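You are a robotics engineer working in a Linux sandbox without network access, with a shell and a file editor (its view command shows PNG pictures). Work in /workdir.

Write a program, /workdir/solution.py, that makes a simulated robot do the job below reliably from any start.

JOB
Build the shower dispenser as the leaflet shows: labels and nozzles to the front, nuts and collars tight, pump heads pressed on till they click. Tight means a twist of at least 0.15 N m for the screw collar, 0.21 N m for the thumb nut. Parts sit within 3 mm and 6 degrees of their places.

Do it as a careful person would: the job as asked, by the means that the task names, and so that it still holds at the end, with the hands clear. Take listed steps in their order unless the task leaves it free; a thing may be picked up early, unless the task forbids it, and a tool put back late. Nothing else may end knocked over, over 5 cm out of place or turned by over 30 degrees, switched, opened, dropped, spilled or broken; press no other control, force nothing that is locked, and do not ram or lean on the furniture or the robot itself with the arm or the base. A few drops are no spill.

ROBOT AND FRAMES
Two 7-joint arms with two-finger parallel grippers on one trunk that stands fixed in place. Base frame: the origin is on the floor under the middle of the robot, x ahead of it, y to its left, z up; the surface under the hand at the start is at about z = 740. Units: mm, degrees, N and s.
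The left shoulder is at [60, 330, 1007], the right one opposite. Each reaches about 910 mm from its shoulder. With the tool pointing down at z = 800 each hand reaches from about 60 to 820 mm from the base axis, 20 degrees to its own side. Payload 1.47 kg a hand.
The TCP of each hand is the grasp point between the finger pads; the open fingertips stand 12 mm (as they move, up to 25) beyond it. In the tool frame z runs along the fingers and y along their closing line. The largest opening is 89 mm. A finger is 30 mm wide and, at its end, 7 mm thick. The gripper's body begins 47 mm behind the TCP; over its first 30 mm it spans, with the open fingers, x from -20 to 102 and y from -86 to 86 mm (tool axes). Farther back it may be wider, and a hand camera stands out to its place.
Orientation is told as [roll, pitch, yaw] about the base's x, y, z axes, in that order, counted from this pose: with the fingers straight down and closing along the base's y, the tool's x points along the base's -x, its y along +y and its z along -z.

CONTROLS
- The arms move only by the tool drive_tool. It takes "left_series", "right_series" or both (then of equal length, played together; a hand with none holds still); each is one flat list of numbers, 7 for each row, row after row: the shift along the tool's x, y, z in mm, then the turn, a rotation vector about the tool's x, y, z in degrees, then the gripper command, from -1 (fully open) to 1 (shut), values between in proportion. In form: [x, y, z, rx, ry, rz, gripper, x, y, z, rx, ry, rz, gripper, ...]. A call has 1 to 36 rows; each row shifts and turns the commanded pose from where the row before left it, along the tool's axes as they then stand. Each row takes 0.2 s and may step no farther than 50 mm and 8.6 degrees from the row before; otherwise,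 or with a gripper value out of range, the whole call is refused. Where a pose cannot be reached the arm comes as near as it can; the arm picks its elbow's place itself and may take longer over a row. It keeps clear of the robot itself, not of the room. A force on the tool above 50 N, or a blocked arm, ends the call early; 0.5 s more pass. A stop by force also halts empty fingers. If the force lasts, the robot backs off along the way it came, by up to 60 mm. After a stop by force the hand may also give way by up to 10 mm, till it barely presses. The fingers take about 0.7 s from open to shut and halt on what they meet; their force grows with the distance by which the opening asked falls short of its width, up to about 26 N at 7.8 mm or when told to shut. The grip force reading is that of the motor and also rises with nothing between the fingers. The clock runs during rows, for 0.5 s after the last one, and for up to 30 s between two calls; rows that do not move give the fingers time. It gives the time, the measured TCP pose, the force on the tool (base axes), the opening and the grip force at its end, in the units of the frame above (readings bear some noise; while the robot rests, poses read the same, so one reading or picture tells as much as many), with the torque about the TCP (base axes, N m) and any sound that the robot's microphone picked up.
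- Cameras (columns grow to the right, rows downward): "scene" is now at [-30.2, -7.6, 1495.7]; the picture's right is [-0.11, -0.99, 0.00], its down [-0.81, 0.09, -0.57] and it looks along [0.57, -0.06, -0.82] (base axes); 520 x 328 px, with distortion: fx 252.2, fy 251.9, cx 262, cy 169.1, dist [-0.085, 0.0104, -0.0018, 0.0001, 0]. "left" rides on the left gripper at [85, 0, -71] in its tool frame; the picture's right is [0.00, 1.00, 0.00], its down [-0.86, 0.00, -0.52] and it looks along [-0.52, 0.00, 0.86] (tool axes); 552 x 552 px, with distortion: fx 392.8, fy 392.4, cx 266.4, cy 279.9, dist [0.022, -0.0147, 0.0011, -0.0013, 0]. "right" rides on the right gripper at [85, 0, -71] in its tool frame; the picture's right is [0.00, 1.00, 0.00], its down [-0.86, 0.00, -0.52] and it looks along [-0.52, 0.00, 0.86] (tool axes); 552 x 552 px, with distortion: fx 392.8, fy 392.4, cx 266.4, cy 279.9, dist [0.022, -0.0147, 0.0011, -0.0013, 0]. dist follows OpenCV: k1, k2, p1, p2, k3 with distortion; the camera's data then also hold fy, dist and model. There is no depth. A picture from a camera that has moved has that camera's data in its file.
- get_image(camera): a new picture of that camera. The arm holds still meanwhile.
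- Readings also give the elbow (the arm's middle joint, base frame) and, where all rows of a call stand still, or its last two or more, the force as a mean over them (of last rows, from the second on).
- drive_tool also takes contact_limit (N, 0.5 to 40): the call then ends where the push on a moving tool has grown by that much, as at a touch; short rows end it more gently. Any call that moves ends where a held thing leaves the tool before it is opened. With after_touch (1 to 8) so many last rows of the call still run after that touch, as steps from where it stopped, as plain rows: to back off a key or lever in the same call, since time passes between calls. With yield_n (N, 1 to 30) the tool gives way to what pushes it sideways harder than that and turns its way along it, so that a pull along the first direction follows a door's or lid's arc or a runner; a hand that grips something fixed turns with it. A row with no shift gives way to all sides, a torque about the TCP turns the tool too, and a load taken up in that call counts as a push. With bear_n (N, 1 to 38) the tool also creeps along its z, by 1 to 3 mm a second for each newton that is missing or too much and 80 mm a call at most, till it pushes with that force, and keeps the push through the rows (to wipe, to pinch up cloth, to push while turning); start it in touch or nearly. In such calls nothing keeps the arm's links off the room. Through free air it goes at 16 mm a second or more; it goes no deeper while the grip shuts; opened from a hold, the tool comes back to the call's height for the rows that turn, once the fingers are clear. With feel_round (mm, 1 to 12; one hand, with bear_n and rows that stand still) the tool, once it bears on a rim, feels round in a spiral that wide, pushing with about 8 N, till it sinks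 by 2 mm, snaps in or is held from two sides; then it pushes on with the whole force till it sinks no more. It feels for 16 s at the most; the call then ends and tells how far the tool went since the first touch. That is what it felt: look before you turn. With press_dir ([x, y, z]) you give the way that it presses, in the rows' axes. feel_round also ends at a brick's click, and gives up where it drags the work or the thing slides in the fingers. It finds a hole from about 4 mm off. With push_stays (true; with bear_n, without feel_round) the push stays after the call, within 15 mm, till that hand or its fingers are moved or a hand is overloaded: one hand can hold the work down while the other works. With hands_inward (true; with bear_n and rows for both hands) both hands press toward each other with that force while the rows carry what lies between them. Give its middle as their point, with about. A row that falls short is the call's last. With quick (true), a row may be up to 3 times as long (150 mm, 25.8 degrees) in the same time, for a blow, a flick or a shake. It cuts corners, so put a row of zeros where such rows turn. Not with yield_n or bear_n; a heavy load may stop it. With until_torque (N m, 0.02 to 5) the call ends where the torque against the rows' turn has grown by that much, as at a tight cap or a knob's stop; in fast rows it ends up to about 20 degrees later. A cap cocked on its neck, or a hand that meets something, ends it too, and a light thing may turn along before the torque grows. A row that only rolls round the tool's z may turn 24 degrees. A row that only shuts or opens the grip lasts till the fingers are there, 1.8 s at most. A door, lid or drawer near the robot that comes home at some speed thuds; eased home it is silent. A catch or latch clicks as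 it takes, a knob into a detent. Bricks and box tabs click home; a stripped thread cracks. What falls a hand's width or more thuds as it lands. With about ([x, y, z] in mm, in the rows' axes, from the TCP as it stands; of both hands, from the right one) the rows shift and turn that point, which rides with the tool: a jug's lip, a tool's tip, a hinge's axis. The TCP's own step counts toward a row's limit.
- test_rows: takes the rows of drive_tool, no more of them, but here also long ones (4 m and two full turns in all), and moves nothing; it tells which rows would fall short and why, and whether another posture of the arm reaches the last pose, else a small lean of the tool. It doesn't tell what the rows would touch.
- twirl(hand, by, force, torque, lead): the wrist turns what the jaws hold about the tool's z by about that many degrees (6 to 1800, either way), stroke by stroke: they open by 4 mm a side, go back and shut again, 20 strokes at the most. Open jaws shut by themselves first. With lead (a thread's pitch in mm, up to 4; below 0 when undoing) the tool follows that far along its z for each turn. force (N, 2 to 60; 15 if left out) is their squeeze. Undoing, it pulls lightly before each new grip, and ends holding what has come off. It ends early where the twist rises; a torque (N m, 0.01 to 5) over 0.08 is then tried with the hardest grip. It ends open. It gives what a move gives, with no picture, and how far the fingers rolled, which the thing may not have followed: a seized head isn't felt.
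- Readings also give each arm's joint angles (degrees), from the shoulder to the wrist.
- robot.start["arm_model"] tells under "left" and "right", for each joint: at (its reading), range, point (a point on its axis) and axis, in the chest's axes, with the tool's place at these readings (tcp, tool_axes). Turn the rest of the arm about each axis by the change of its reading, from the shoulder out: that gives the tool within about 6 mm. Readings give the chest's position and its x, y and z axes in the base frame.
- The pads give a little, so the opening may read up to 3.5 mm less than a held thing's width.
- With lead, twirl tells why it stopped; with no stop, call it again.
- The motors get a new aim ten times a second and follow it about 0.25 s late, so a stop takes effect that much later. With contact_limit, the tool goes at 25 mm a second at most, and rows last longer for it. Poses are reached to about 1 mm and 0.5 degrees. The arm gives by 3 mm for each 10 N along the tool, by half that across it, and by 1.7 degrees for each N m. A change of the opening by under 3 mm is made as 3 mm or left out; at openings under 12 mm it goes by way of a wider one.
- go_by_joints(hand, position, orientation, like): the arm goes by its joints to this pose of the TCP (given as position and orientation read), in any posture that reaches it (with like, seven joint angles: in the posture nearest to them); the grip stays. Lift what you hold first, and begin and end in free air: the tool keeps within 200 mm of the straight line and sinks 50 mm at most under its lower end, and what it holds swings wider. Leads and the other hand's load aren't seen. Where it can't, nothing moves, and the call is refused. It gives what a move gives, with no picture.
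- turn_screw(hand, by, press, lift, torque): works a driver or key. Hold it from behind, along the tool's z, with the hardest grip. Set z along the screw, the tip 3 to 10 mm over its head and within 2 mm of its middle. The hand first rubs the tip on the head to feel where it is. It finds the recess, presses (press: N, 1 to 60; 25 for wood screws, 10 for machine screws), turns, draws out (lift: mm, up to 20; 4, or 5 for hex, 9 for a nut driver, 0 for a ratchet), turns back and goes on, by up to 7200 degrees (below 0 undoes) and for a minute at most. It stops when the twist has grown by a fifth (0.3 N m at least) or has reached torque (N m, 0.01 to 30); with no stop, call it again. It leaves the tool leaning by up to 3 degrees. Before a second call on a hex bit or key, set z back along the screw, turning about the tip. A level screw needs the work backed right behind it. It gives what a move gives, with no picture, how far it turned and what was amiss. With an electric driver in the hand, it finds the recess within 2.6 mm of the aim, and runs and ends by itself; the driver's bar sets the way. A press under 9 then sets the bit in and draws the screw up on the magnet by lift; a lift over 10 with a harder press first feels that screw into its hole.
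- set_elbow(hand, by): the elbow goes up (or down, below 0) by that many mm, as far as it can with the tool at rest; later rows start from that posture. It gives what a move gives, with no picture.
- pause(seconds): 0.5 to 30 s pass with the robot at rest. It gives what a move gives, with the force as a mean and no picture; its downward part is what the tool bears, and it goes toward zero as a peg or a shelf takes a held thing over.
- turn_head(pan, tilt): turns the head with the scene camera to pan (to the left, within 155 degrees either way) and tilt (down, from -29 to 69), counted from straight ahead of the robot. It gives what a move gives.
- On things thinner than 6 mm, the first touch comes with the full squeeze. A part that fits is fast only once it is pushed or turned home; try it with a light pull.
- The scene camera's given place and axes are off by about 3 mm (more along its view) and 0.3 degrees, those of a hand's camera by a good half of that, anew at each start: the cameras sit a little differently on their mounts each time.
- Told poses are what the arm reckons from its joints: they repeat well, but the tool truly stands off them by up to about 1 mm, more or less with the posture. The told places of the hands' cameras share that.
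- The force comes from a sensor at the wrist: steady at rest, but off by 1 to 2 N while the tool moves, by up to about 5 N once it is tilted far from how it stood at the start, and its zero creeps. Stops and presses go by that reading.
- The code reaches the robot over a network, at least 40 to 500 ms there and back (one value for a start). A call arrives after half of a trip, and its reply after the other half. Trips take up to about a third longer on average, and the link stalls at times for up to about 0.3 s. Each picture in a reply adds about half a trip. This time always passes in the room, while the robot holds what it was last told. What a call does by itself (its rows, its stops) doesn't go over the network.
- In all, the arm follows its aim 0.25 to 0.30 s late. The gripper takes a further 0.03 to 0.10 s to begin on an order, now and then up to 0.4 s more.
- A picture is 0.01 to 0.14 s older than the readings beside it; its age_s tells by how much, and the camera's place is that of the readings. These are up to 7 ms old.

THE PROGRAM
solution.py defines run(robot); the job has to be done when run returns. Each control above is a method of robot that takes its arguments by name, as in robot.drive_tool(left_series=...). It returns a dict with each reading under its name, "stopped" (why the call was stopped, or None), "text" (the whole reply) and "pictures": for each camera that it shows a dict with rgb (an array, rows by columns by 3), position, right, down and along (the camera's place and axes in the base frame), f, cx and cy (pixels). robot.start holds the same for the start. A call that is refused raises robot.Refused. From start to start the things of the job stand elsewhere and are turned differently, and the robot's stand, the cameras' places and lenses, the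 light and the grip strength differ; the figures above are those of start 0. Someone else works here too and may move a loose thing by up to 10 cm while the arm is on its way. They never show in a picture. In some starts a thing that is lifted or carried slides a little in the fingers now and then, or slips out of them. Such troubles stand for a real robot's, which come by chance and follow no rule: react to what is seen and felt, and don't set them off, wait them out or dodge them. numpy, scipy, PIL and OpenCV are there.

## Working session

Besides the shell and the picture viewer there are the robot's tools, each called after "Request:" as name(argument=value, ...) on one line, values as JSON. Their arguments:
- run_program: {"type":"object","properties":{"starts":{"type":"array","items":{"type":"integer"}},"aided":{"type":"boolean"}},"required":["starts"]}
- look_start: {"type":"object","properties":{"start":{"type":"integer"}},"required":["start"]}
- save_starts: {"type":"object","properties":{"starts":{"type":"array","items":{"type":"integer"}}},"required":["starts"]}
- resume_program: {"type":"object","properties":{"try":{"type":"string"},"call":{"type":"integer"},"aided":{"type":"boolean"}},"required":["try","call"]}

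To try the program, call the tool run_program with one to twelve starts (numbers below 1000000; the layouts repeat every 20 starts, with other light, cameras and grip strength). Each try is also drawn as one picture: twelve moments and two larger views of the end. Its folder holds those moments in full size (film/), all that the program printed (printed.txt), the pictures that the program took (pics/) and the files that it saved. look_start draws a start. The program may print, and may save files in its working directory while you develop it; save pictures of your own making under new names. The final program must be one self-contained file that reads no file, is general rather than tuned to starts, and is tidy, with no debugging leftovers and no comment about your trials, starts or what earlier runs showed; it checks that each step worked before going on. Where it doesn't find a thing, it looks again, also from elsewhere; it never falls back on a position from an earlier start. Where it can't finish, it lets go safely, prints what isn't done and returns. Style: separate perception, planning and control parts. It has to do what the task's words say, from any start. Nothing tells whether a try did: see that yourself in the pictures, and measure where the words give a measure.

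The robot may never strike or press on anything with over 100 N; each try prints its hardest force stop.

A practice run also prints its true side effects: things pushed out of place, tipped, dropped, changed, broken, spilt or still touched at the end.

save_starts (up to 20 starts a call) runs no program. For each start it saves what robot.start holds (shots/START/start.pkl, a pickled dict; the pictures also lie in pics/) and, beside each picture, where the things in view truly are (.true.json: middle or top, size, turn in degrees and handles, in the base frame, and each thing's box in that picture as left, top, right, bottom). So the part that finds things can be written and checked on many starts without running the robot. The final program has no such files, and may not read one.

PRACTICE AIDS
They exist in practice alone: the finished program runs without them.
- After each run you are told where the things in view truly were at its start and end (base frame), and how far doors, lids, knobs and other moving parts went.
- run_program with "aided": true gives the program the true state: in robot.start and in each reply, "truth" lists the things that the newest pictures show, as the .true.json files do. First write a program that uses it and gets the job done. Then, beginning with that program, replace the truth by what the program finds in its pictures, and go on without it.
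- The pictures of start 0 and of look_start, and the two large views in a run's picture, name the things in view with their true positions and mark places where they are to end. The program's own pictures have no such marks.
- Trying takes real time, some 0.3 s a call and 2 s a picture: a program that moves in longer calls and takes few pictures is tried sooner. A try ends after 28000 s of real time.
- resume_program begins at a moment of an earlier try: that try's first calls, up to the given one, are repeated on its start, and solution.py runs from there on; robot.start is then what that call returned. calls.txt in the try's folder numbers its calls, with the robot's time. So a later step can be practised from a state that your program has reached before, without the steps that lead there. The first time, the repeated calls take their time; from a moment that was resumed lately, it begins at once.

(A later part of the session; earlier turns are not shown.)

View /workdir/v/m0.png

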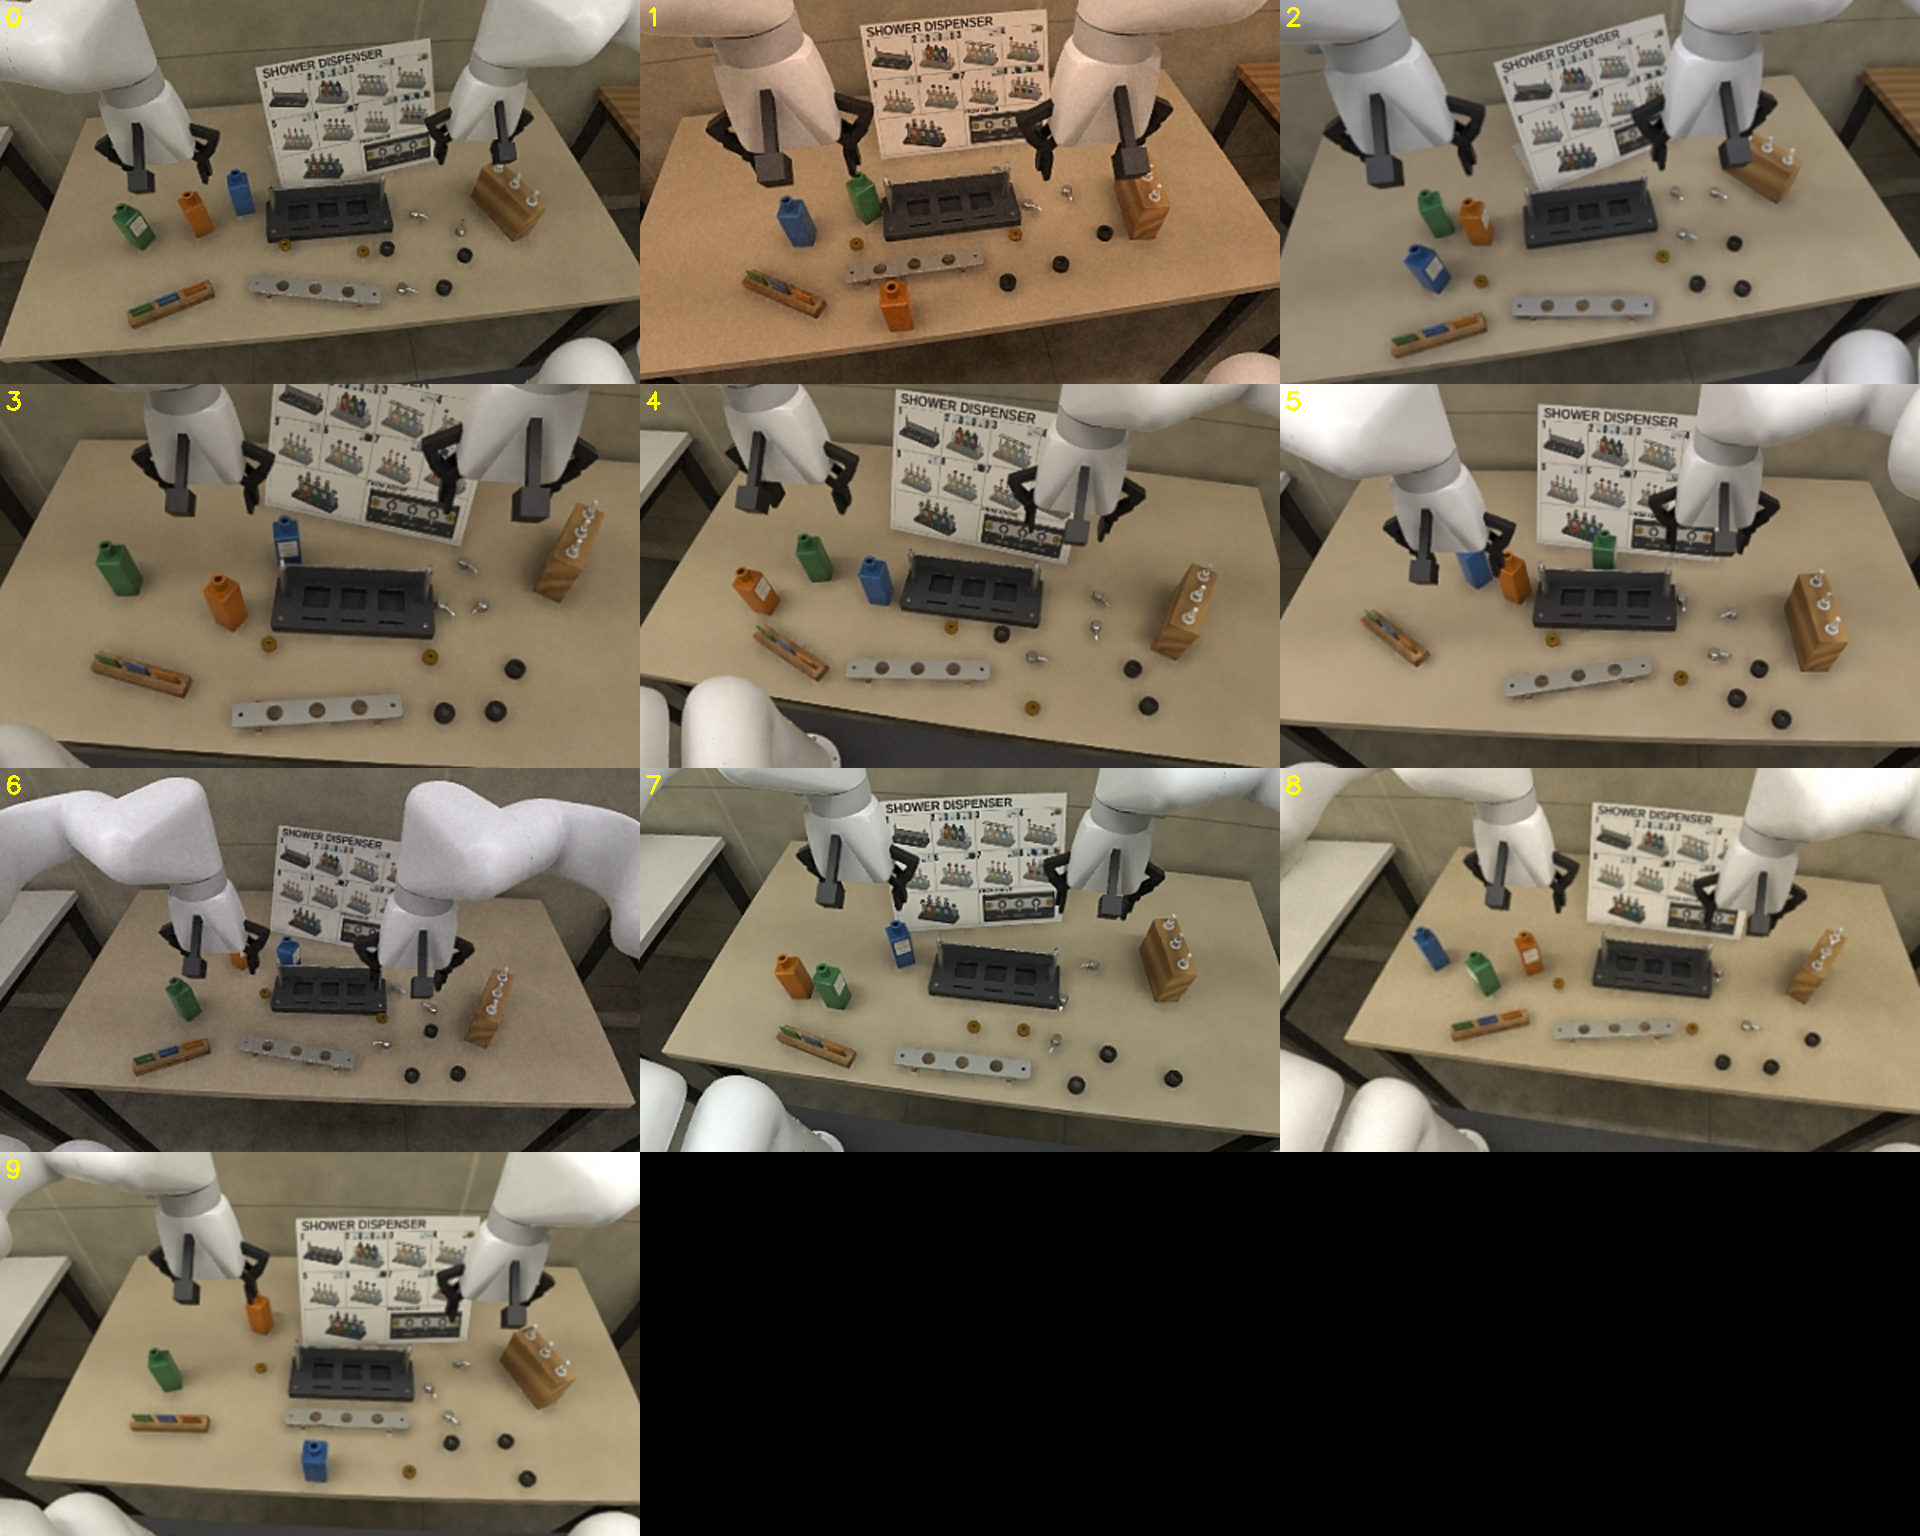

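View /workdir/v/m1.png

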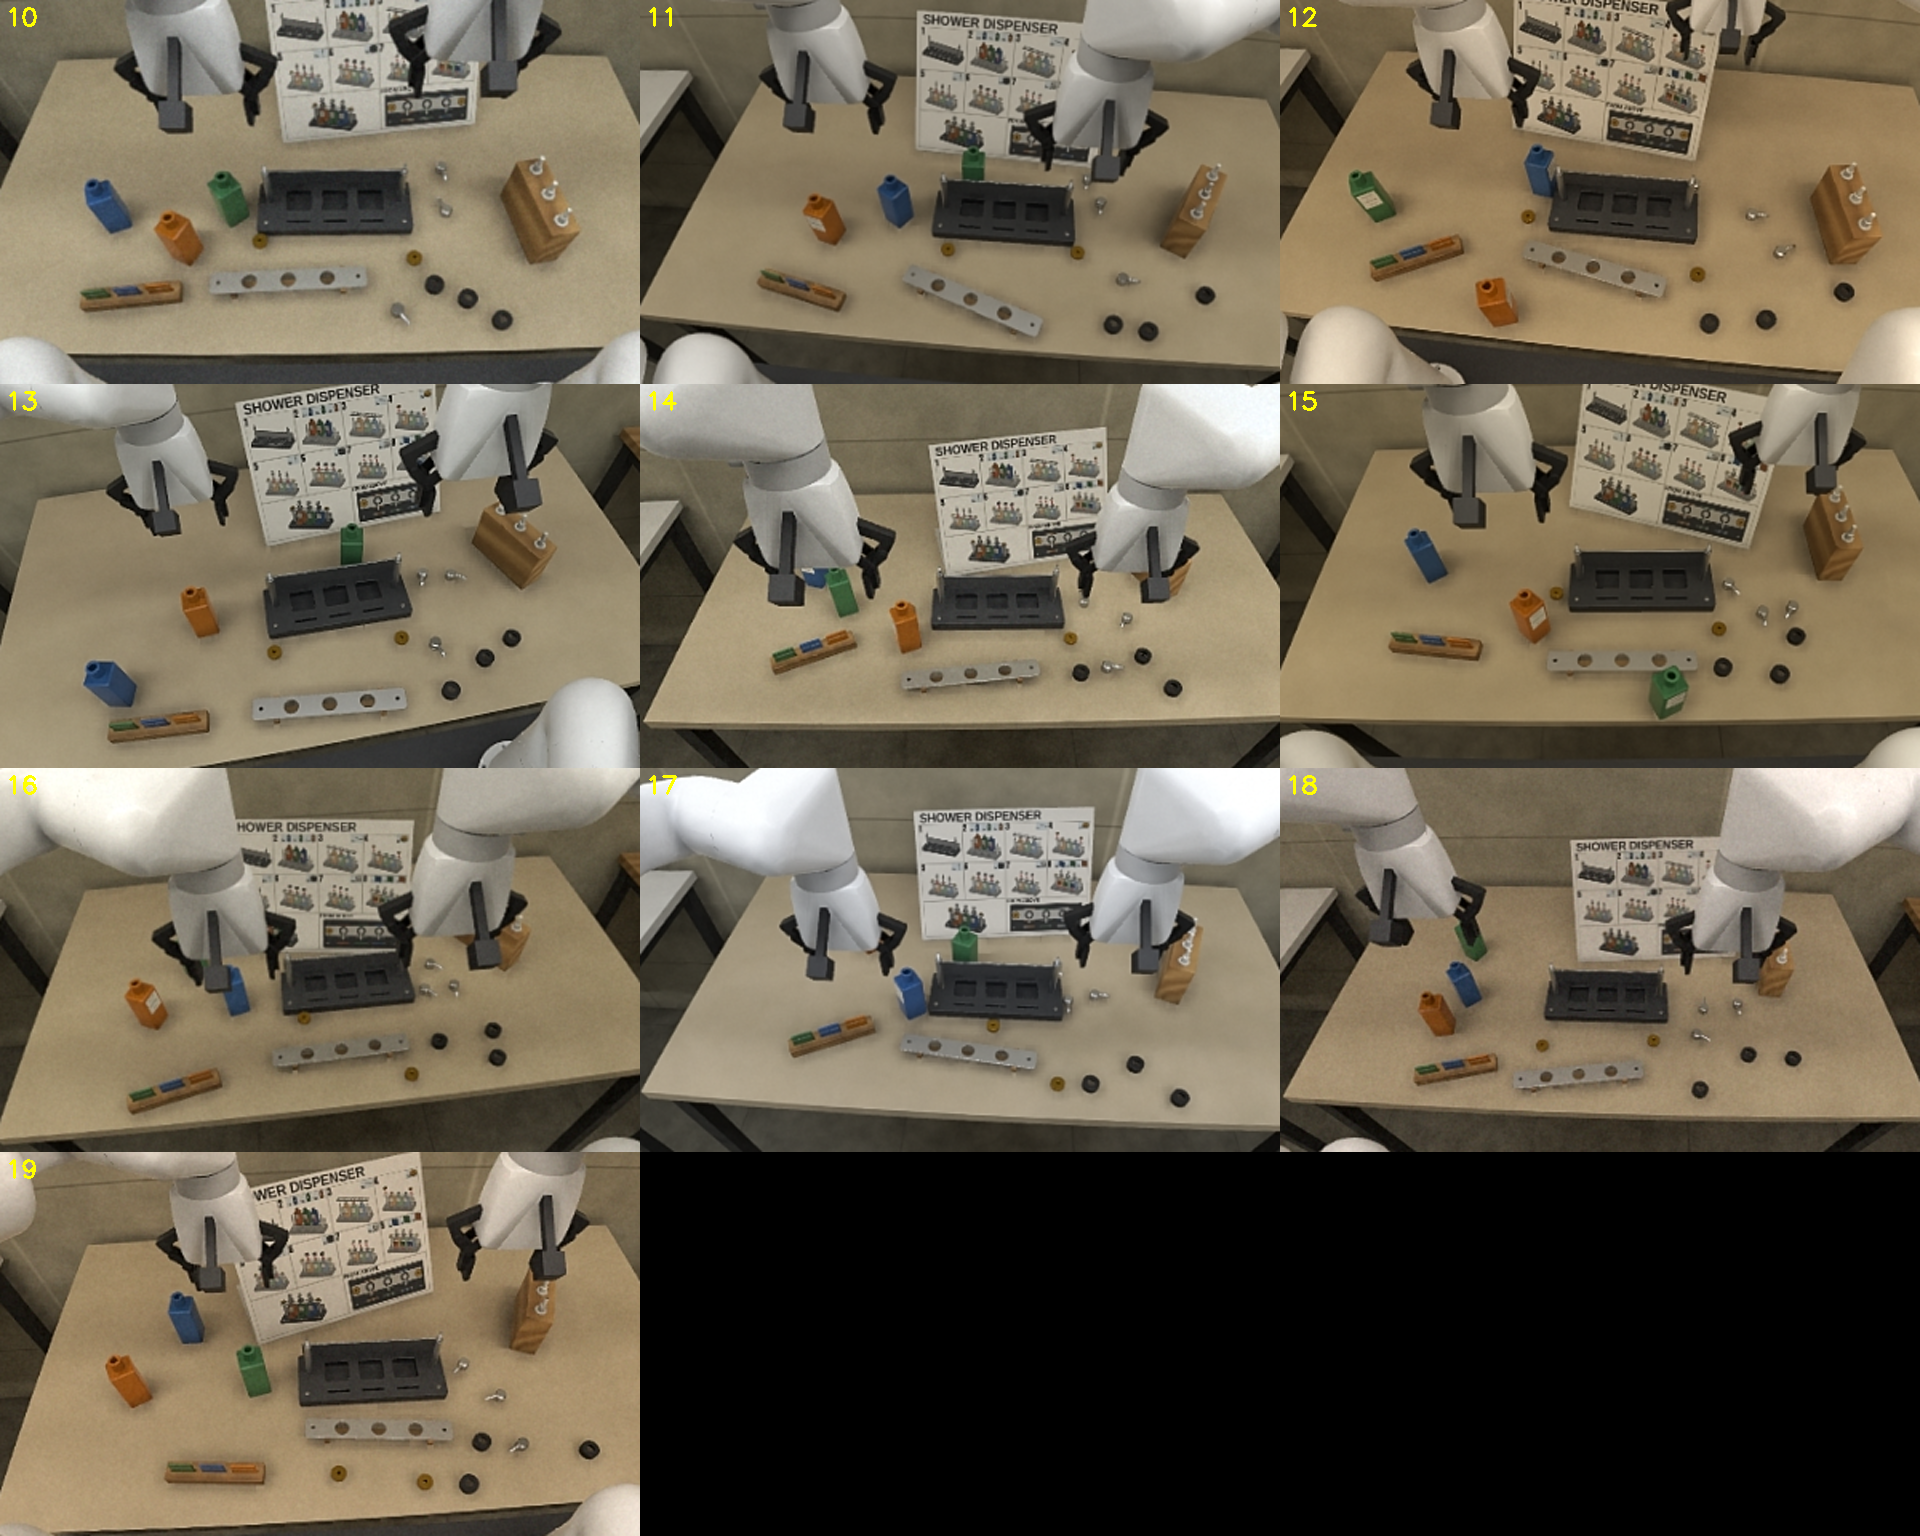

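```bash
cd /workdir; cat > dev/lib0.py <<'EOF'
import numpy as np, cv2
from scipy.spatial.transform import Rotation as Rot
R0=np.diag([-1.,1.,-1.])
def ori(roll=0,pitch=0,yaw=0):
    return Rot.from_euler('xyz',[roll,pitch,yaw],degrees=True).as_matrix()@R0
class Ctl:
    def __init__(s,robot):
        s.r=robot; s.last=robot.start; s.g={'left':-1,'right':-1}
    def pose(s,h):
        return np.array(s.last[h+'_position'],float), ori(*s.last[h+'_orientation'])
    def rows(s,p0,Ra,p1,Rb,g,step=45,ang=8):
        rv=Rot.from_matrix(Ra.T@Rb).as_rotvec(degrees=True)
        n=int(max(1,np.ceil(np.linalg.norm(p1-p0)/step),np.ceil(np.linalg.norm(rv)/ang)))
        out=[];R=Ra
        for i in range(n):
            out.append(list(R.T@(p1-p0)/n)+list(rv/n)+[g])
            R=R@Rot.from_rotvec(rv/n,degrees=True).as_matrix()
        return out
    def drive(s,h,rows,**k):
        for i in range(0,len(rows),36):
            s.last=s.r.drive_tool(**{h+'_series':[float(v) for r in rows[i:i+36] for v in r]},**k)
            if s.last['stopped']: print('STOP',s.last['stopped']); break
        return s.last
    def go(s,h,p,R=None,g=None,step=45,**k):
        if g is not None: s.g[h]=g
        p0,Ra=s.pose(h)
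        if R is None: R=Ra
        s.drive(h,s.rows(p0,Ra,np.array(p,float),R,s.g[h],step),**k)
        p1,Rb=s.pose(h)
        print(h,'t',s.last['t'],'to',np.round(p,1),'err',np.round(p1-p,1),np.round(Rot.from_matrix(Rb@R.T).as_rotvec(degrees=True),1),'F',s.last[h+'_force'],'w',s.last[h+'_gripper_width'],'j',s.last[h+'_joint angles'])
        return s.last
    def grip(s,h,g):
        s.g[h]=g
        s.drive(h,[[0]*6+[g]])
        print('grip',g,s.last[h+'_gripper_width'],s.last[h+'_grasp_force'])
    def cam_at(s,h,target,dist,pitch=0,yaw=0):
        R=ori(0,pitch,yaw)
        along=R@np.array([-0.5164,0,0.8564])
        c=np.array(target)-along*dist
        p=c-R@np.array([85,0,-71.])
        s.go(h,p,R)
        return s.r.get_image(camera=h)
EOF
cat > dev/e1.py <<'EOF'
def run(robot):
    c=Ctl(robot)
    c.go('left',[350,400,1100])
    print(c.last['text']); print(c.last.keys(), c.last['pictures'].keys())
    r=c.cam_at('right',[740,-60,890],400,pitch=-25)
    print(r['text']); print(r.keys())
    for y in (-150,10):
        for t in ([770,y,950],[720,y,830]):
            c.cam_at('right',t,230,pitch=-25)
    c.go('right',[450,-100,1000],ori())
    c.cam_at('right',[550,-30,770],330,pitch=15)
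    c.go('right',[400,-400,1100],ori())
    robot.get_image(camera='scene')
EOF
cat dev/lib0.py dev/e1.py > solution.py
```

```text
(no output)
```

Request:
run_program(starts=[0])

```text
start 0: the program ran to its end; ended at 23 s after 16 calls; force stops 0; side effects: none; picture: runs/003_start0/film.png
truly, at the start (base frame, mm): shampoo refill bottle middle [564.0, 248.0, 801.0], turned 118.0 degrees; pump insert middle [480.0, -484.0, 815.0], turned -68.0 degrees; shampoo tag middle [385.0, 242.0, 765.0], turned -70.0 degrees; conditioner refill bottle middle [544.0, 386.0, 801.0], turned -34.0 degrees; pump insert middle [531.0, -463.0, 815.0], turned -68.0 degrees; conditioner tag middle [348.0, 345.0, 765.0], turned -70.0 degrees; body wash refill bottle middle [616.0, 148.0, 801.0], turned -172.0 degrees; pump insert middle [582.0, -443.0, 815.0], turned -68.0 degrees; body wash tag middle [367.0, 293.0, 765.0], turned -70.0 degrees; locking bar middle [369.0, -5.0, 754.0], turned -102.0 degrees; screw collar middle [456.0, -172.0, 748.0], turned -98.0 degrees; pump head middle [541.0, -263.0, 749.0], turned -34.0 degrees; screw collar middle [346.0, -274.0, 748.0], turned -59.0 degrees; pump head middle [496.0, -355.0, 749.0], turned 66.0 degrees; screw collar middle [420.0, -341.0, 748.0], turned 122.0 degrees; pump head middle [349.0, -195.0, 749.0], turned -23.0 degrees
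truly, at the end (base frame, mm): shampoo refill bottle middle [564.0, 248.0, 801.0], turned 118.0 degrees; pump insert middle [480.0, -484.0, 815.0], turned -68.0 degrees; shampoo tag middle [385.0, 242.0, 765.0], turned -70.0 degrees; conditioner refill bottle middle [544.0, 386.0, 801.0], turned -34.0 degrees; pump insert middle [531.0, -463.0, 815.0], turned -68.0 degrees; conditioner tag middle [348.0, 345.0, 765.0], turned -70.0 degrees; body wash refill bottle middle [616.0, 148.0, 801.0], turned -172.0 degrees; pump insert middle [582.0, -443.0, 815.0], turned -68.0 degrees; body wash tag middle [367.0, 293.0, 765.0], turned -70.0 degrees; locking bar middle [369.0, -5.0, 754.0], turned -102.0 degrees; screw collar middle [456.0, -172.0, 748.0], turned -98.0 degrees; pump head middle [541.0, -263.0, 749.0], turned -34.0 degrees; screw collar middle [346.0, -274.0, 748.0], turned -59.0 degrees; pump head middle [496.0, -355.0, 749.0], turned 66.0 degrees; screw collar middle [420.0, -341.0, 748.0], turned 122.0 degrees; pump head middle [349.0, -195.0, 749.0], turned -23.0 degrees
 399.5, 1099.5]
left_orientation: [-0.1, 0.0, 0.0]
left_force: [0.1, -0.1, 0.1]
left_wrist_torque: [0.0, 0.01, 0.01]
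left_gripper_width: 88.8
left_grasp_force: 0.1
left_joint angles: [38.1, -44.4, -32.1, 124.8, -21.7, 94.5, -167.8]
left_elbow: [-59.1, 459.0, 1247.9]
right_position: [443.0, -277.3, 1040.1]
right_orientation: [0.0, 0.0, 0.0]
right_force: [-0.1, 0.0, -0.2]
right_wrist_torque: [0.0, 0.0, -0.01]
right_gripper_width: 88.8
right_grasp_force: 0.1
right_joint angles: [89.5, -47.1, -57.6, 120.2, -38.2, 89.8, -137.3]
right_elbow: [103.0, -526.0, 1227.1]
left joints allow a turn about the tool's z of: [70.0, -360.0]
chest position: [-0.1, -0.1, 1007.1]
chest axes: [[1.0, 0.0, 0.0], [0.0, 1.0, 0.0], [0.0, 0.0, 1.0]]
head pan, tilt: [-6.1, 54.9]
dict_keys(['stopped', 'text', 't', 'left_position', 'left_orientation', 'left_force', 'left_wrist_torque', 'left_gripper_width', 'left_grasp_force', 'left_joint angles', 'left_elbow', 'right_position', 'right_orientation', 'right_force', 'right_wrist_torque', 'right_gripper_width', 'right_grasp_force', 'right_joint angles', 'right_elbow', "left joints allow a turn about the tool's z of", 'chest position', 'chest axes', 'head pan, tilt', 'pictures']) dict_keys([])
right t 4.7 to [ 515.1  -60.  1084.7] err [-0.9  0.7  1.1] [ 0.1 -0.  -0.1] F [-0.9, 0.7, 0.7] w 88.8 j [113.7, -19.4, -67.5, 110.0, -39.8, 63.7, -121.4]
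taken
dict_keys(['stopped', 'text', 'taken', 'pictures'])
right t 7.0 to [ 686.2 -150.  1049.9] err [ 0.9 -0.3 -0.3] [ 0.2  0.1 -0.1] F [-0.3, 0.2, 0.4] w 88.8 j [146.4, -33.1, -110.7, 88.3, -48.3, 61.2, -136.2]
right t 8.9 to [ 636.2 -150.   929.9] err [ 0.1 -0.8 -0.5] [-0.5 -0.1  0.2] F [-0.3, 0.3, 0.1] w 88.8 j [140.1, -30.5, -113.1, 111.2, -56.8, 43.7, -123.7]
right t 11.3 to [ 686.2   10.  1049.9] err [ 0.9 -1.5  0.2] [ 0.   0.1 -0.1] F [1.1, 0.2, 0.0] w 88.8 j [175.5, -53.7, -103.0, 62.7, -72.9, 82.4, -123.6]
right t 13.2 to [636.2  10.  929.9] err [-0.6  0.5  0.1] [ 0.4 -0.3 -0.1] F [-0.6, 0.1, -0.2] w 88.8 j [163.4, -54.8, -103.6, 90.4, -78.6, 69.3, -107.2]
right t 15.9 to [ 450 -100 1000] err [0.7 0.6 1.3] [-0.1  0.2  0.2] F [0.4, 0.3, 0.4] w 88.8 j [129.7, -50.4, -72.9, 112.0, -47.3, 88.6, -113.0]
right t 18.2 to [522.3 -30.  996.5] err [ 0.  -1.6  0.4] [-0.2  0.1 -0.2] F [0.0, 0.1, 0.1] w 88.8 j [165.3, -54.7, -97.1, 71.6, -41.6, 103.2, -121.4]
right t 22.1 to [ 400 -400 1100] err [ 1.9  1.6 -2.4] [ 0.2 -0.3  0.3] F [-0.1, 0.0, 0.0] w 88.8 j [86.4, -67.1, -46.8, 114.3, -47.6, 114.2, -140.8]
```

```bash
cd /workdir; ls runs/003_start0 runs/003_start0/pics; cat runs/003_start0/calls.txt | cut -c1-200; python3 -c "
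import cv2,glob,numpy as np
f=sorted(glob.glob('runs/003_start0/pics/*right.png'));print(f)
"
```

```text
runs/003_start0:
calls.txt
film
film.png
pics
printed.txt
solution.py

runs/003_start0/pics:
000_left.json
000_left.png
000_right.json
000_right.png
000_scene.json
000_scene.png
003_right.json
003_right.png
006_right.json
006_right.png
008_right.json
008_right.png
010_right.json
010_right.png
013_right.json
013_right.png
016_right.json
016_right.png
019_scene.json
019_scene.png
1 2.6 s drive_tool
2 4.7 s drive_tool
3 5.0 s get_image
4 7.0 s drive_tool
5 7.3 s get_image
6 8.9 s drive_tool
7 9.2 s get_image
8 11.3 s drive_tool
9 11.6 s get_image
10 13.2 s drive_tool
11 13.5 s get_image
12 15.9 s drive_tool
13 18.2 s drive_tool
14 18.5 s get_image
15 22.1 s drive_tool
16 22.4 s get_image
['runs/003_start0/pics/000_right.png', 'runs/003_start0/pics/003_right.png', 'runs/003_start0/pics/006_right.png', 'runs/003_start0/pics/008_right.png', 'runs/003_start0/pics/010_right.png', 'runs/003_start0/pics/013_right.png', 'runs/003_start0/pics/016_right.png']
```

```bash
cd /workdir; python3 -c "
import cv2,glob,numpy as np
L=lambda n:cv2.resize(cv2.imread(f'runs/003_start0/pics/{n}_right.png')[::-1,::-1],None,fx=1.7,fy=1.7,interpolation=cv2.INTER_CUBIC)
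cv2.imwrite('v/a.png',np.vstack([np.hstack([L('010'),L('006')]),np.hstack([L('013'),L('008')])]))
cv2.imwrite('v/b.png',np.hstack([L('003'),L('016')]))
"
```

```text
(no output)
```

View /workdir/v/a.png

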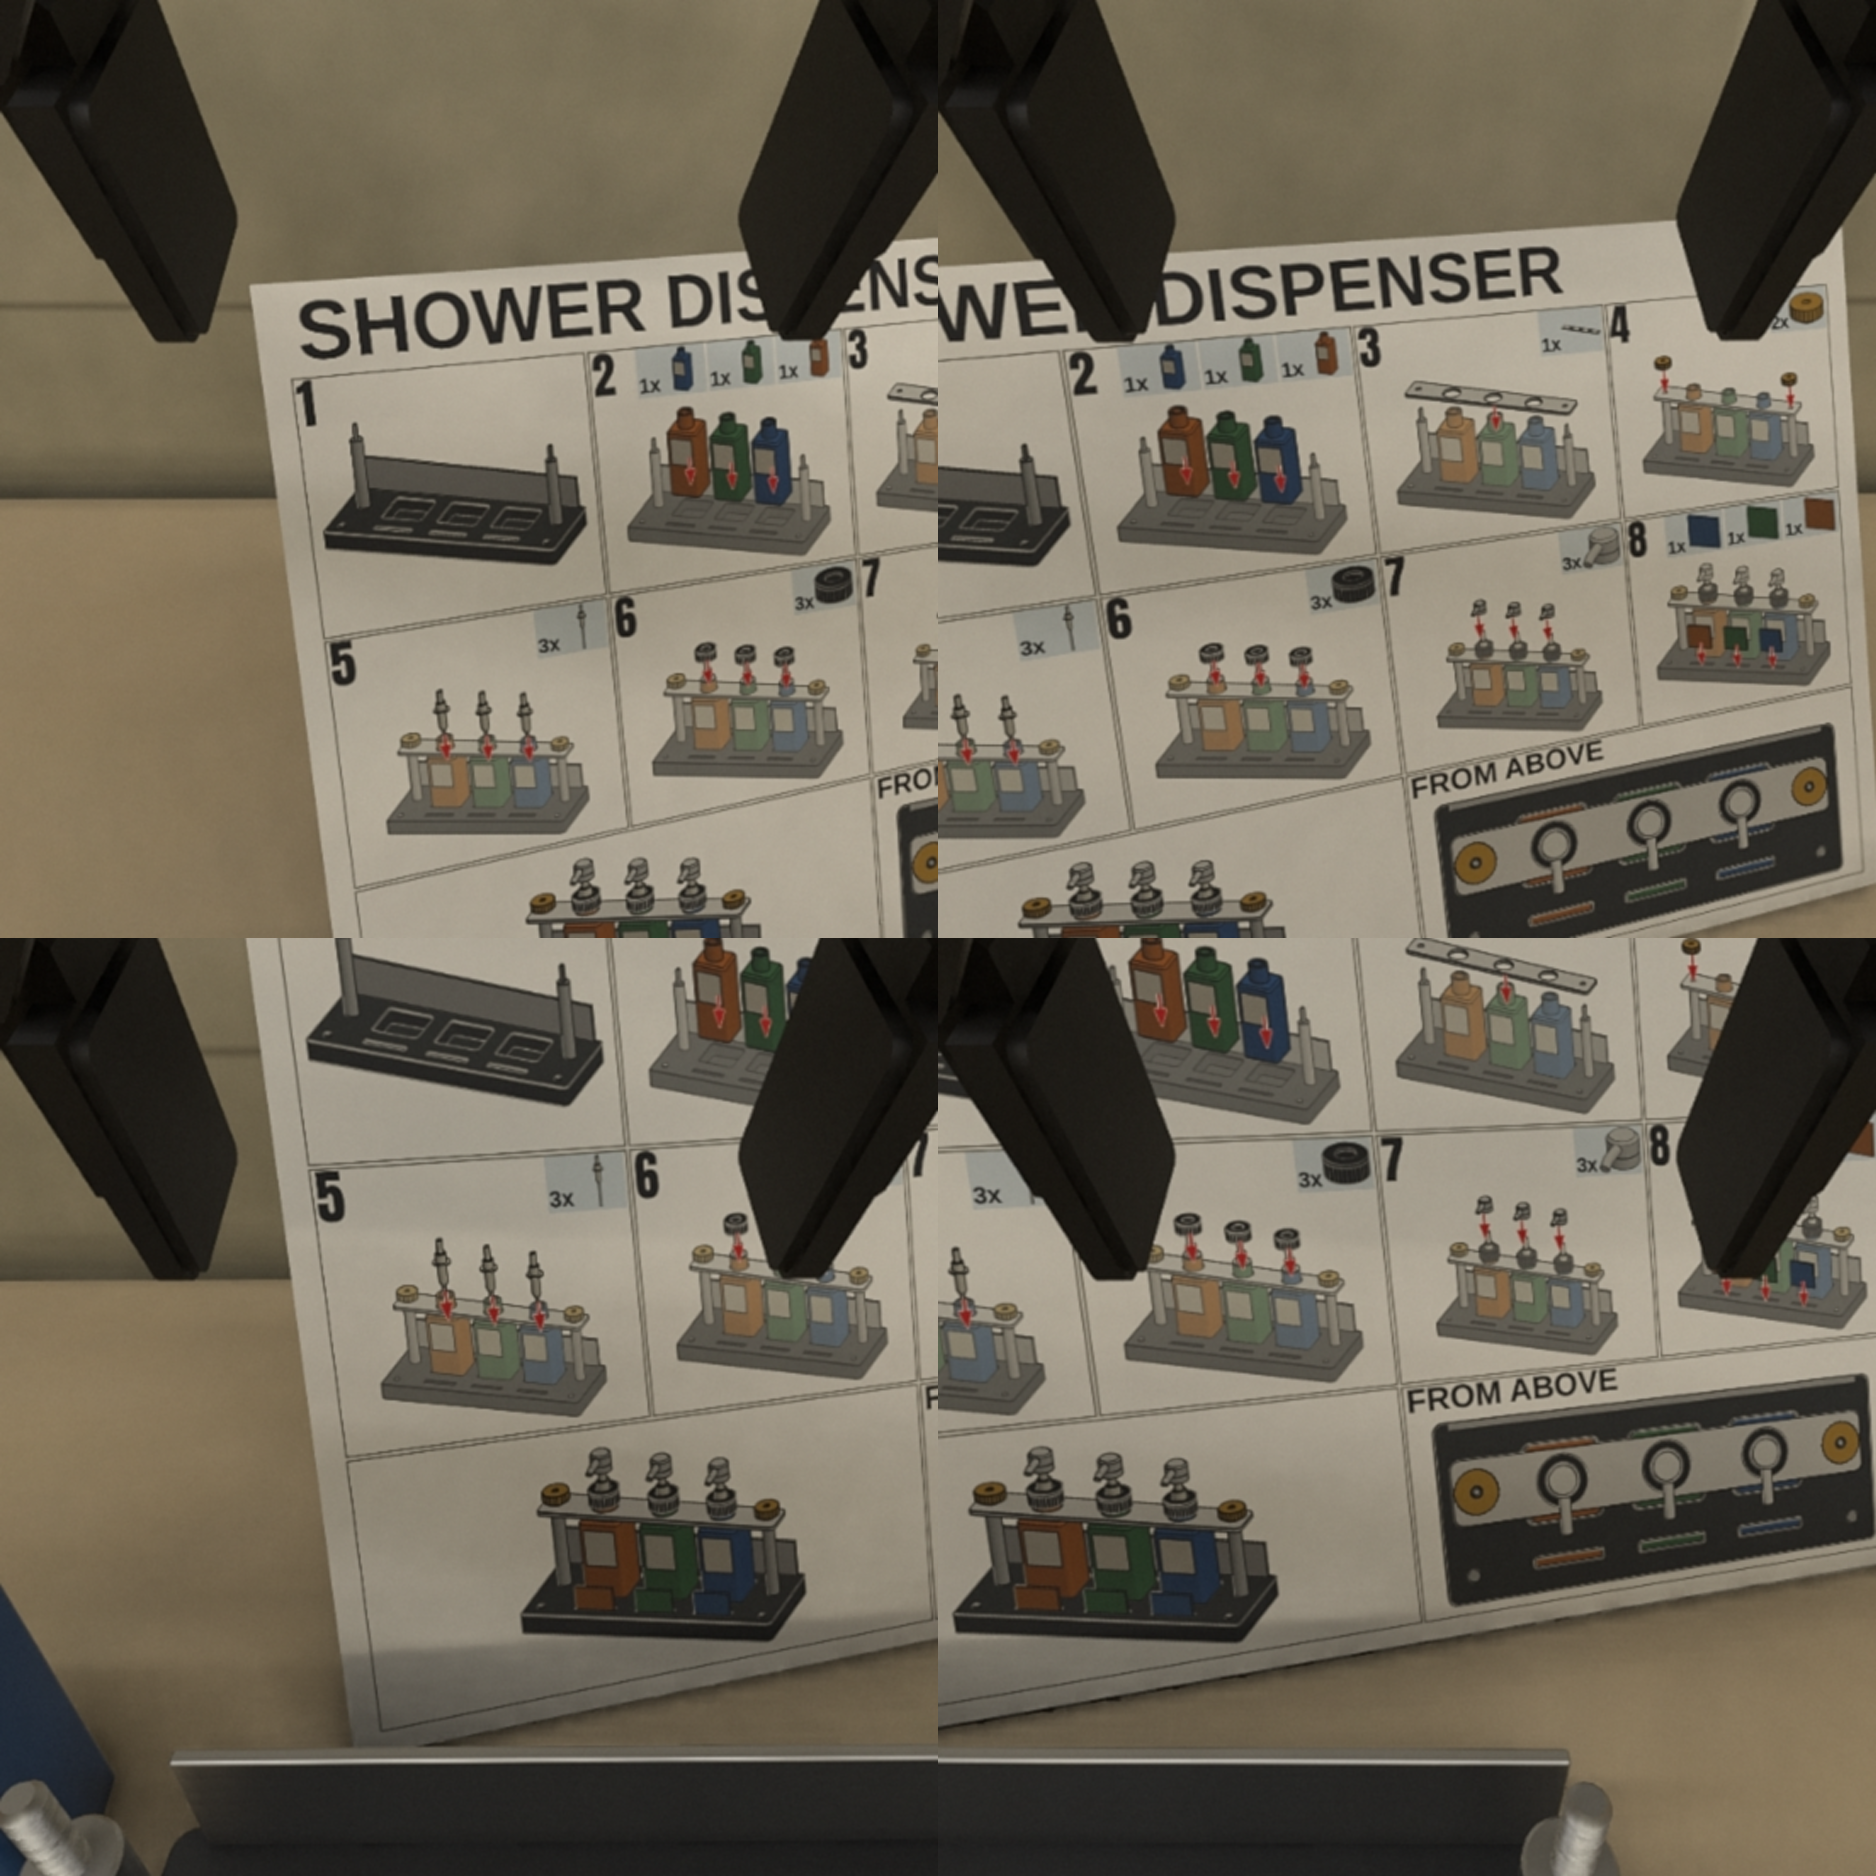

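View /workdir/v/b.png

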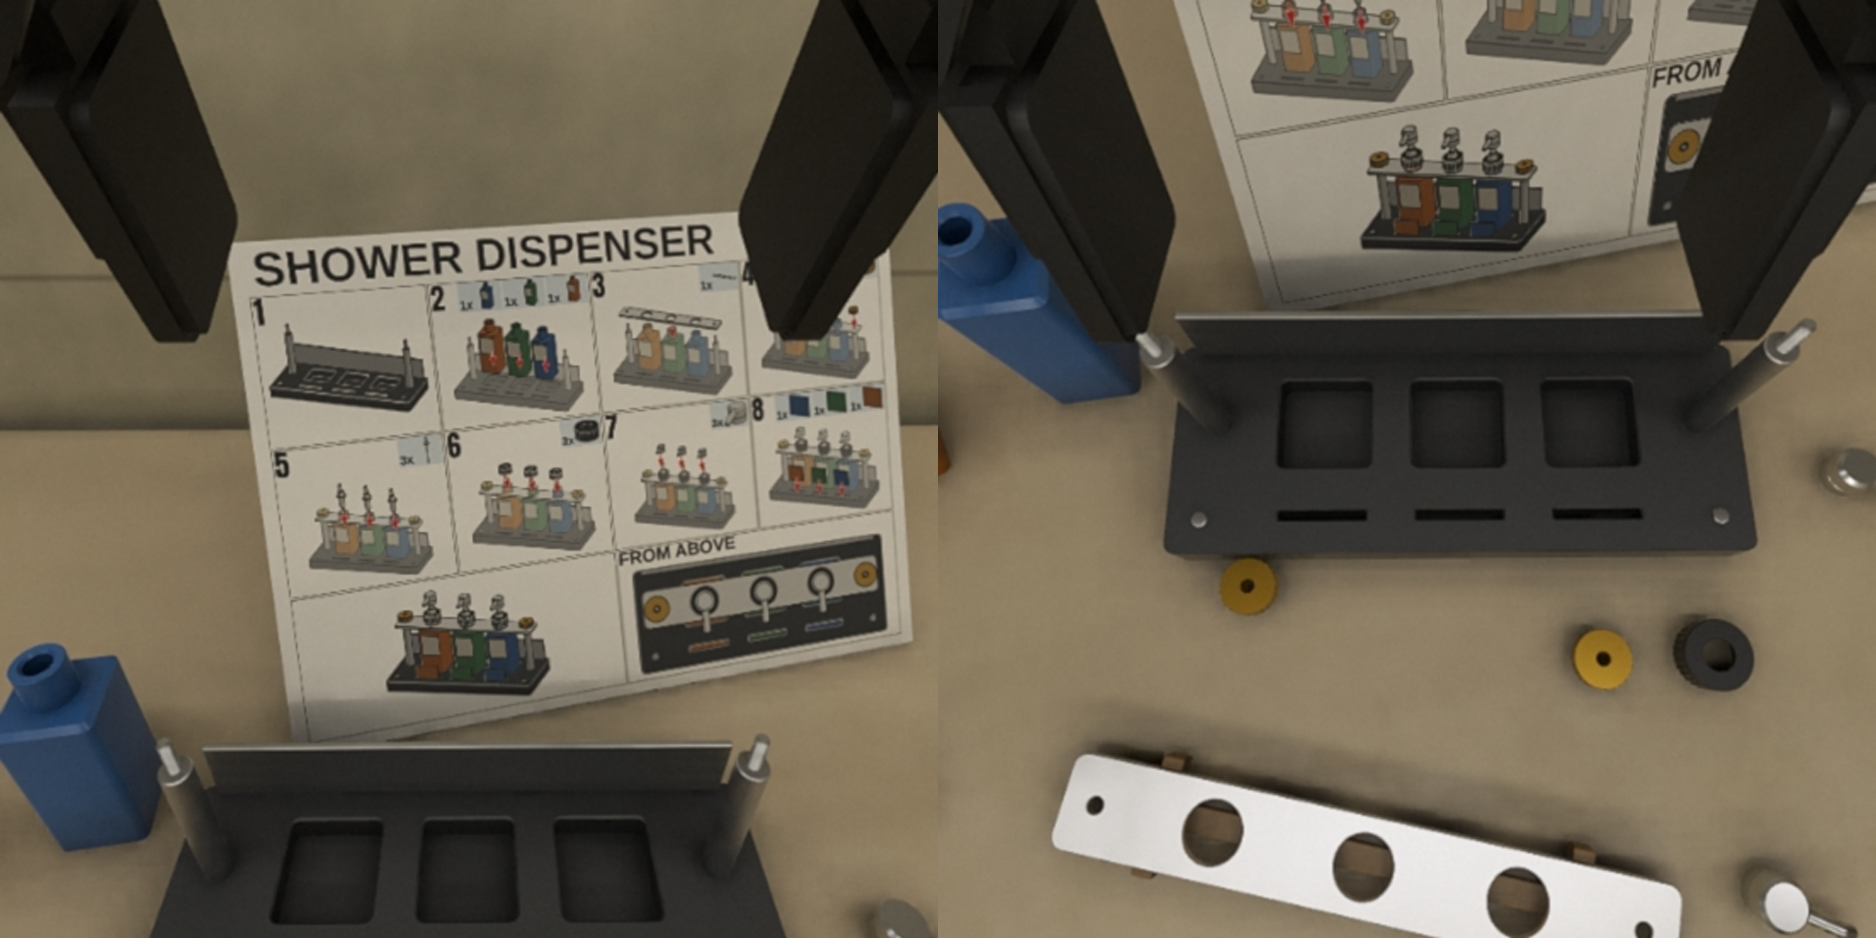

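```bash
cd /workdir; python3 -c "
import cv2, numpy as np
ims=[cv2.resize(cv2.imread(f'shots/{i}/pics/000_scene.png')[10:140,190:340],None,fx=2.4,fy=2.4,interpolation=cv2.INTER_CUBIC) for i in range(20)]
cv2.imwrite(f'v/a.png',np.vstack([np.hstack(ims[r*5:r*5+5]) for r in range(4)]))
"
cat > dev/e2.py <<'EOF'
def run(robot):
    c=Ctl(robot)
    # tags
    c.cam_at('left',[367,293,770],190,pitch=0,yaw=20)
    c.cam_at('left',[367,293,770],200,pitch=-25,yaw=20)
    c.cam_at('left',[367,293,770],190,pitch=31,yaw=20)
    c.go('left',[450,350,1000],ori())
    c.cam_at('left',[544,386,830],230,pitch=-20,yaw=40)
    c.go('left',[450,350,1000],ori())
    c.cam_at('left',[564,248,862],170,pitch=0,yaw=0)
    c.go('left',[350,400,1100],ori())
    # inserts
    c.go('right',[380,-400,1000])
    c.cam_at('right',[531,-463,860],200,pitch=-30,yaw=-50)
    c.cam_at('right',[531,-463,860],170,pitch=0,yaw=-50)
    c.go('right',[450,-300,950],ori())
    # heads
    c.cam_at('right',[541,-263,750],170,pitch=0,yaw=0)
    c.cam_at('right',[541,-263,750],190,pitch=-35,yaw=0)
    c.cam_at('right',[456,-172,750],190,pitch=-35,yaw=0)
    c.go('right',[400,-172,900],ori())
    c.cam_at('right',[456,-152,750],160,pitch=20,yaw=0)
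    c.cam_at('right',[369,-5,755],260,pitch=31,yaw=0)
    c.cam_at('right',[369,-60,755],200,pitch=-30,yaw=0)
    c.go('right',[400,-100,1000],ori())
    c.cam_at('right',[560,-30,800],300,pitch=-30,yaw=0)
    c.go('right',[400,-100,1000],ori())
    c.cam_at('right',[550,-30,760],330,pitch=31,yaw=0)
    c.cam_at('right',[550,-30,760],280,pitch=0,yaw=0)
    c.cam_at('right',[560,-150,850],180,pitch=0,yaw=0)
    c.go('right',[400,-400,1100],ori())
EOF
cat dev/lib0.py dev/e2.py > solution.py
```

```text
(no output)
```

Request:
run_program(starts=[0])

```text
start 0: the program ran to its end; ended at 62 s after 43 calls; force stops 0; side effects: none; picture: runs/004_start0/film.png
truly, at the start (base frame, mm): shampoo refill bottle middle [564.0, 248.0, 801.0], turned 118.0 degrees; pump insert middle [480.0, -484.0, 815.0], turned -68.0 degrees; shampoo tag middle [385.0, 242.0, 765.0], turned -70.0 degrees; conditioner refill bottle middle [544.0, 386.0, 801.0], turned -34.0 degrees; pump insert middle [531.0, -463.0, 815.0], turned -68.0 degrees; conditioner tag middle [348.0, 345.0, 765.0], turned -70.0 degrees; body wash refill bottle middle [616.0, 148.0, 801.0], turned -172.0 degrees; pump insert middle [582.0, -443.0, 815.0], turned -68.0 degrees; body wash tag middle [367.0, 293.0, 765.0], turned -70.0 degrees; locking bar middle [369.0, -5.0, 754.0], turned -102.0 degrees; screw collar middle [456.0, -172.0, 748.0], turned -98.0 degrees; pump head middle [541.0, -263.0, 749.0], turned -34.0 degrees; screw collar middle [346.0, -274.0, 748.0], turned -59.0 degrees; pump head middle [496.0, -355.0, 749.0], turned 66.0 degrees; screw collar middle [420.0, -341.0, 748.0], turned 122.0 degrees; pump head middle [349.0, -195.0, 749.0], turned -23.0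 degrees
truly, at the end (base frame, mm): shampoo refill bottle middle [564.0, 248.0, 801.0], turned 118.0 degrees; pump insert middle [480.0, -484.0, 815.0], turned -68.0 degrees; shampoo tag middle [385.0, 242.0, 765.0], turned -70.0 degrees; conditioner refill bottle middle [544.0, 386.0, 801.0], turned -34.0 degrees; pump insert middle [531.0, -463.0, 815.0], turned -68.0 degrees; conditioner tag middle [348.0, 345.0, 765.0], turned -70.0 degrees; body wash refill bottle middle [616.0, 148.0, 801.0], turned -172.0 degrees; pump insert middle [582.0, -443.0, 815.0], turned -68.0 degrees; body wash tag middle [367.0, 293.0, 765.0], turned -70.0 degrees; locking bar middle [369.0, -5.0, 754.0], turned -102.0 degrees; screw collar middle [456.0, -172.0, 748.0], turned -98.0 degrees; pump head middle [541.0, -263.0, 749.0], turned -34.0 degrees; screw collar middle [346.0, -274.0, 748.0], turned -59.0 degrees; pump head middle [496.0, -355.0, 749.0], turned 66.0 degrees; screw collar middle [420.0, -341.0, 748.0], turned 122.0 degrees; pump head middle [349.0, -195.0, 749.0], turned -23.0 degrees
1.  -0.   0.5] [0. 0. 0.] F [0.0, 0.3, -0.1] w 88.8 j [70.3, -41.5, -63.8, 141.7, -73.6, 65.7, -83.5]
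right t 26.2 to [ 529.2 -460.9  934.6] err [-0.4 -0.1 -0.7] [0.1 0.2 0.1] F [0.2, 0.0, -0.3] w 88.8 j [90.1, -48.6, -86.3, 112.5, -49.8, 78.1, -110.4]
right t 28.9 to [ 450 -300  950] err [0.6 0.7 0.1] [-0.3 -0.3  0.1] F [0.2, -0.2, 0.3] w 88.8 j [90.3, -54.3, -67.3, 130.4, -49.6, 82.0, -134.9]
right t 30.6 to [ 538.2 -263.   824.6] err [ 0.1 -0.4 -0.5] [ 0.1  0.2 -0. ] F [0.3, 0.3, 0.1] w 88.8 j [117.3, -55.6, -98.0, 119.4, -61.7, 67.9, -131.4]
right t 32.9 to [ 477.6 -263.   817.6] err [-0.6  0.3  0.2] [ 0.1 -0.  -0.2] F [-0.1, -0.1, -0.1] w 88.8 j [91.9, -47.4, -90.5, 153.4, -114.2, 42.2, -89.7]
right t 34.8 to [ 392.6 -172.   817.6] err [-0.  -0.5 -0. ] [-0.  -0.1 -0.1] F [-0.3, 0.4, -0.2] w 88.8 j [101.5, -45.0, -77.8, 162.8, -107.7, 53.4, -71.9]
right t 37.2 to [ 400 -172  900] err [ 0.2  0.6 -0.1] [0.1 0.1 0.1] F [0.4, 0.5, 0.7] w 88.8 j [106.9, -52.0, -71.6, 138.2, -51.3, 72.9, -114.7]
right t 38.8 to [ 480.8 -152.   811.2] err [ 0.4 -0.2 -0.4] [-0.   0.1  0.3] F [0.2, 0.0, 0.2] w 88.8 j [139.4, -59.4, -103.8, 107.6, -46.1, 80.9, -126.5]
right t 41.1 to [404.9  -5.  910.4] err [ 0.3 -0.1  0. ] [-0.3 -0.4 -0.3] F [0.0, -0.1, 0.2] w 88.8 j [159.5, -58.5, -98.5, 93.8, -30.5, 92.8, -112.9]
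right t 44.0 to [303.  -60.  832.7] err [-0.3  0.  -0.6] [0.  0.1 0. ] F [-0.3, 0.2, 0.2] w 88.8 j [123.4, -28.3, -66.6, 156.6, -79.7, 51.0, -61.1]
right t 46.5 to [ 400 -100 1000] err [0.  0.1 0.5] [0.4 0.1 0.2] F [-0.2, -0.2, -0.1] w 88.8 j [120.7, -47.6, -65.4, 121.5, -42.2, 84.6, -110.6]
right t 48.3 to [406.5 -30.  926.1] err [-0.3 -0.3 -1. ] [-0.3 -0.  -0.2] F [0.1, 0.2, 0.1] w 88.8 j [124.9, -31.1, -69.9, 138.1, -69.9, 57.6, -83.1]
right t 50.6 to [ 400 -100 1000] err [ 0.5 -0.1 -0.1] [0.1 0.  0.1] F [0.0, 0.0, -0.1] w 88.8 j [120.5, -46.9, -65.5, 121.5, -41.9, 84.2, -110.8]
right t 54.7 to [585.8 -30.  985.4] err [-26.2  -9.7   2.2] [-0.1 -4.7 -0.1] F [0.2, 0.1, -0.2] w 88.8 j [20.3, 56.1, 16.6, 29.2, 0.0, 118.5, -147.5]
right t 57.1 to [490.4 -30.  928.8] err [-0.7 -0.8  0.7] [-0.   0.4  0.1] F [0.2, -0.3, -0.4] w 88.8 j [17.7, 13.0, 18.5, 107.9, -4.5, 60.2, -142.2]
right t 59.0 to [ 552.  -150.   933.2] err [ 0.4  0.  -0.7] [ 0.2 -0.2 -0.1] F [0.1, 0.2, -0.3] w 88.8 j [7.7, 12.2, 13.3, 108.0, -3.1, 59.9, -157.6]
right t 62.1 to [ 400 -400 1100] err [-0.2  0.2  0.1] [-0.1 -0.1 -0.1] F [0.3, 0.1, 0.2] w 88.8 j [32.5, -31.2, -31.8, 118.7, -16.0, 88.5, -175.0]
```

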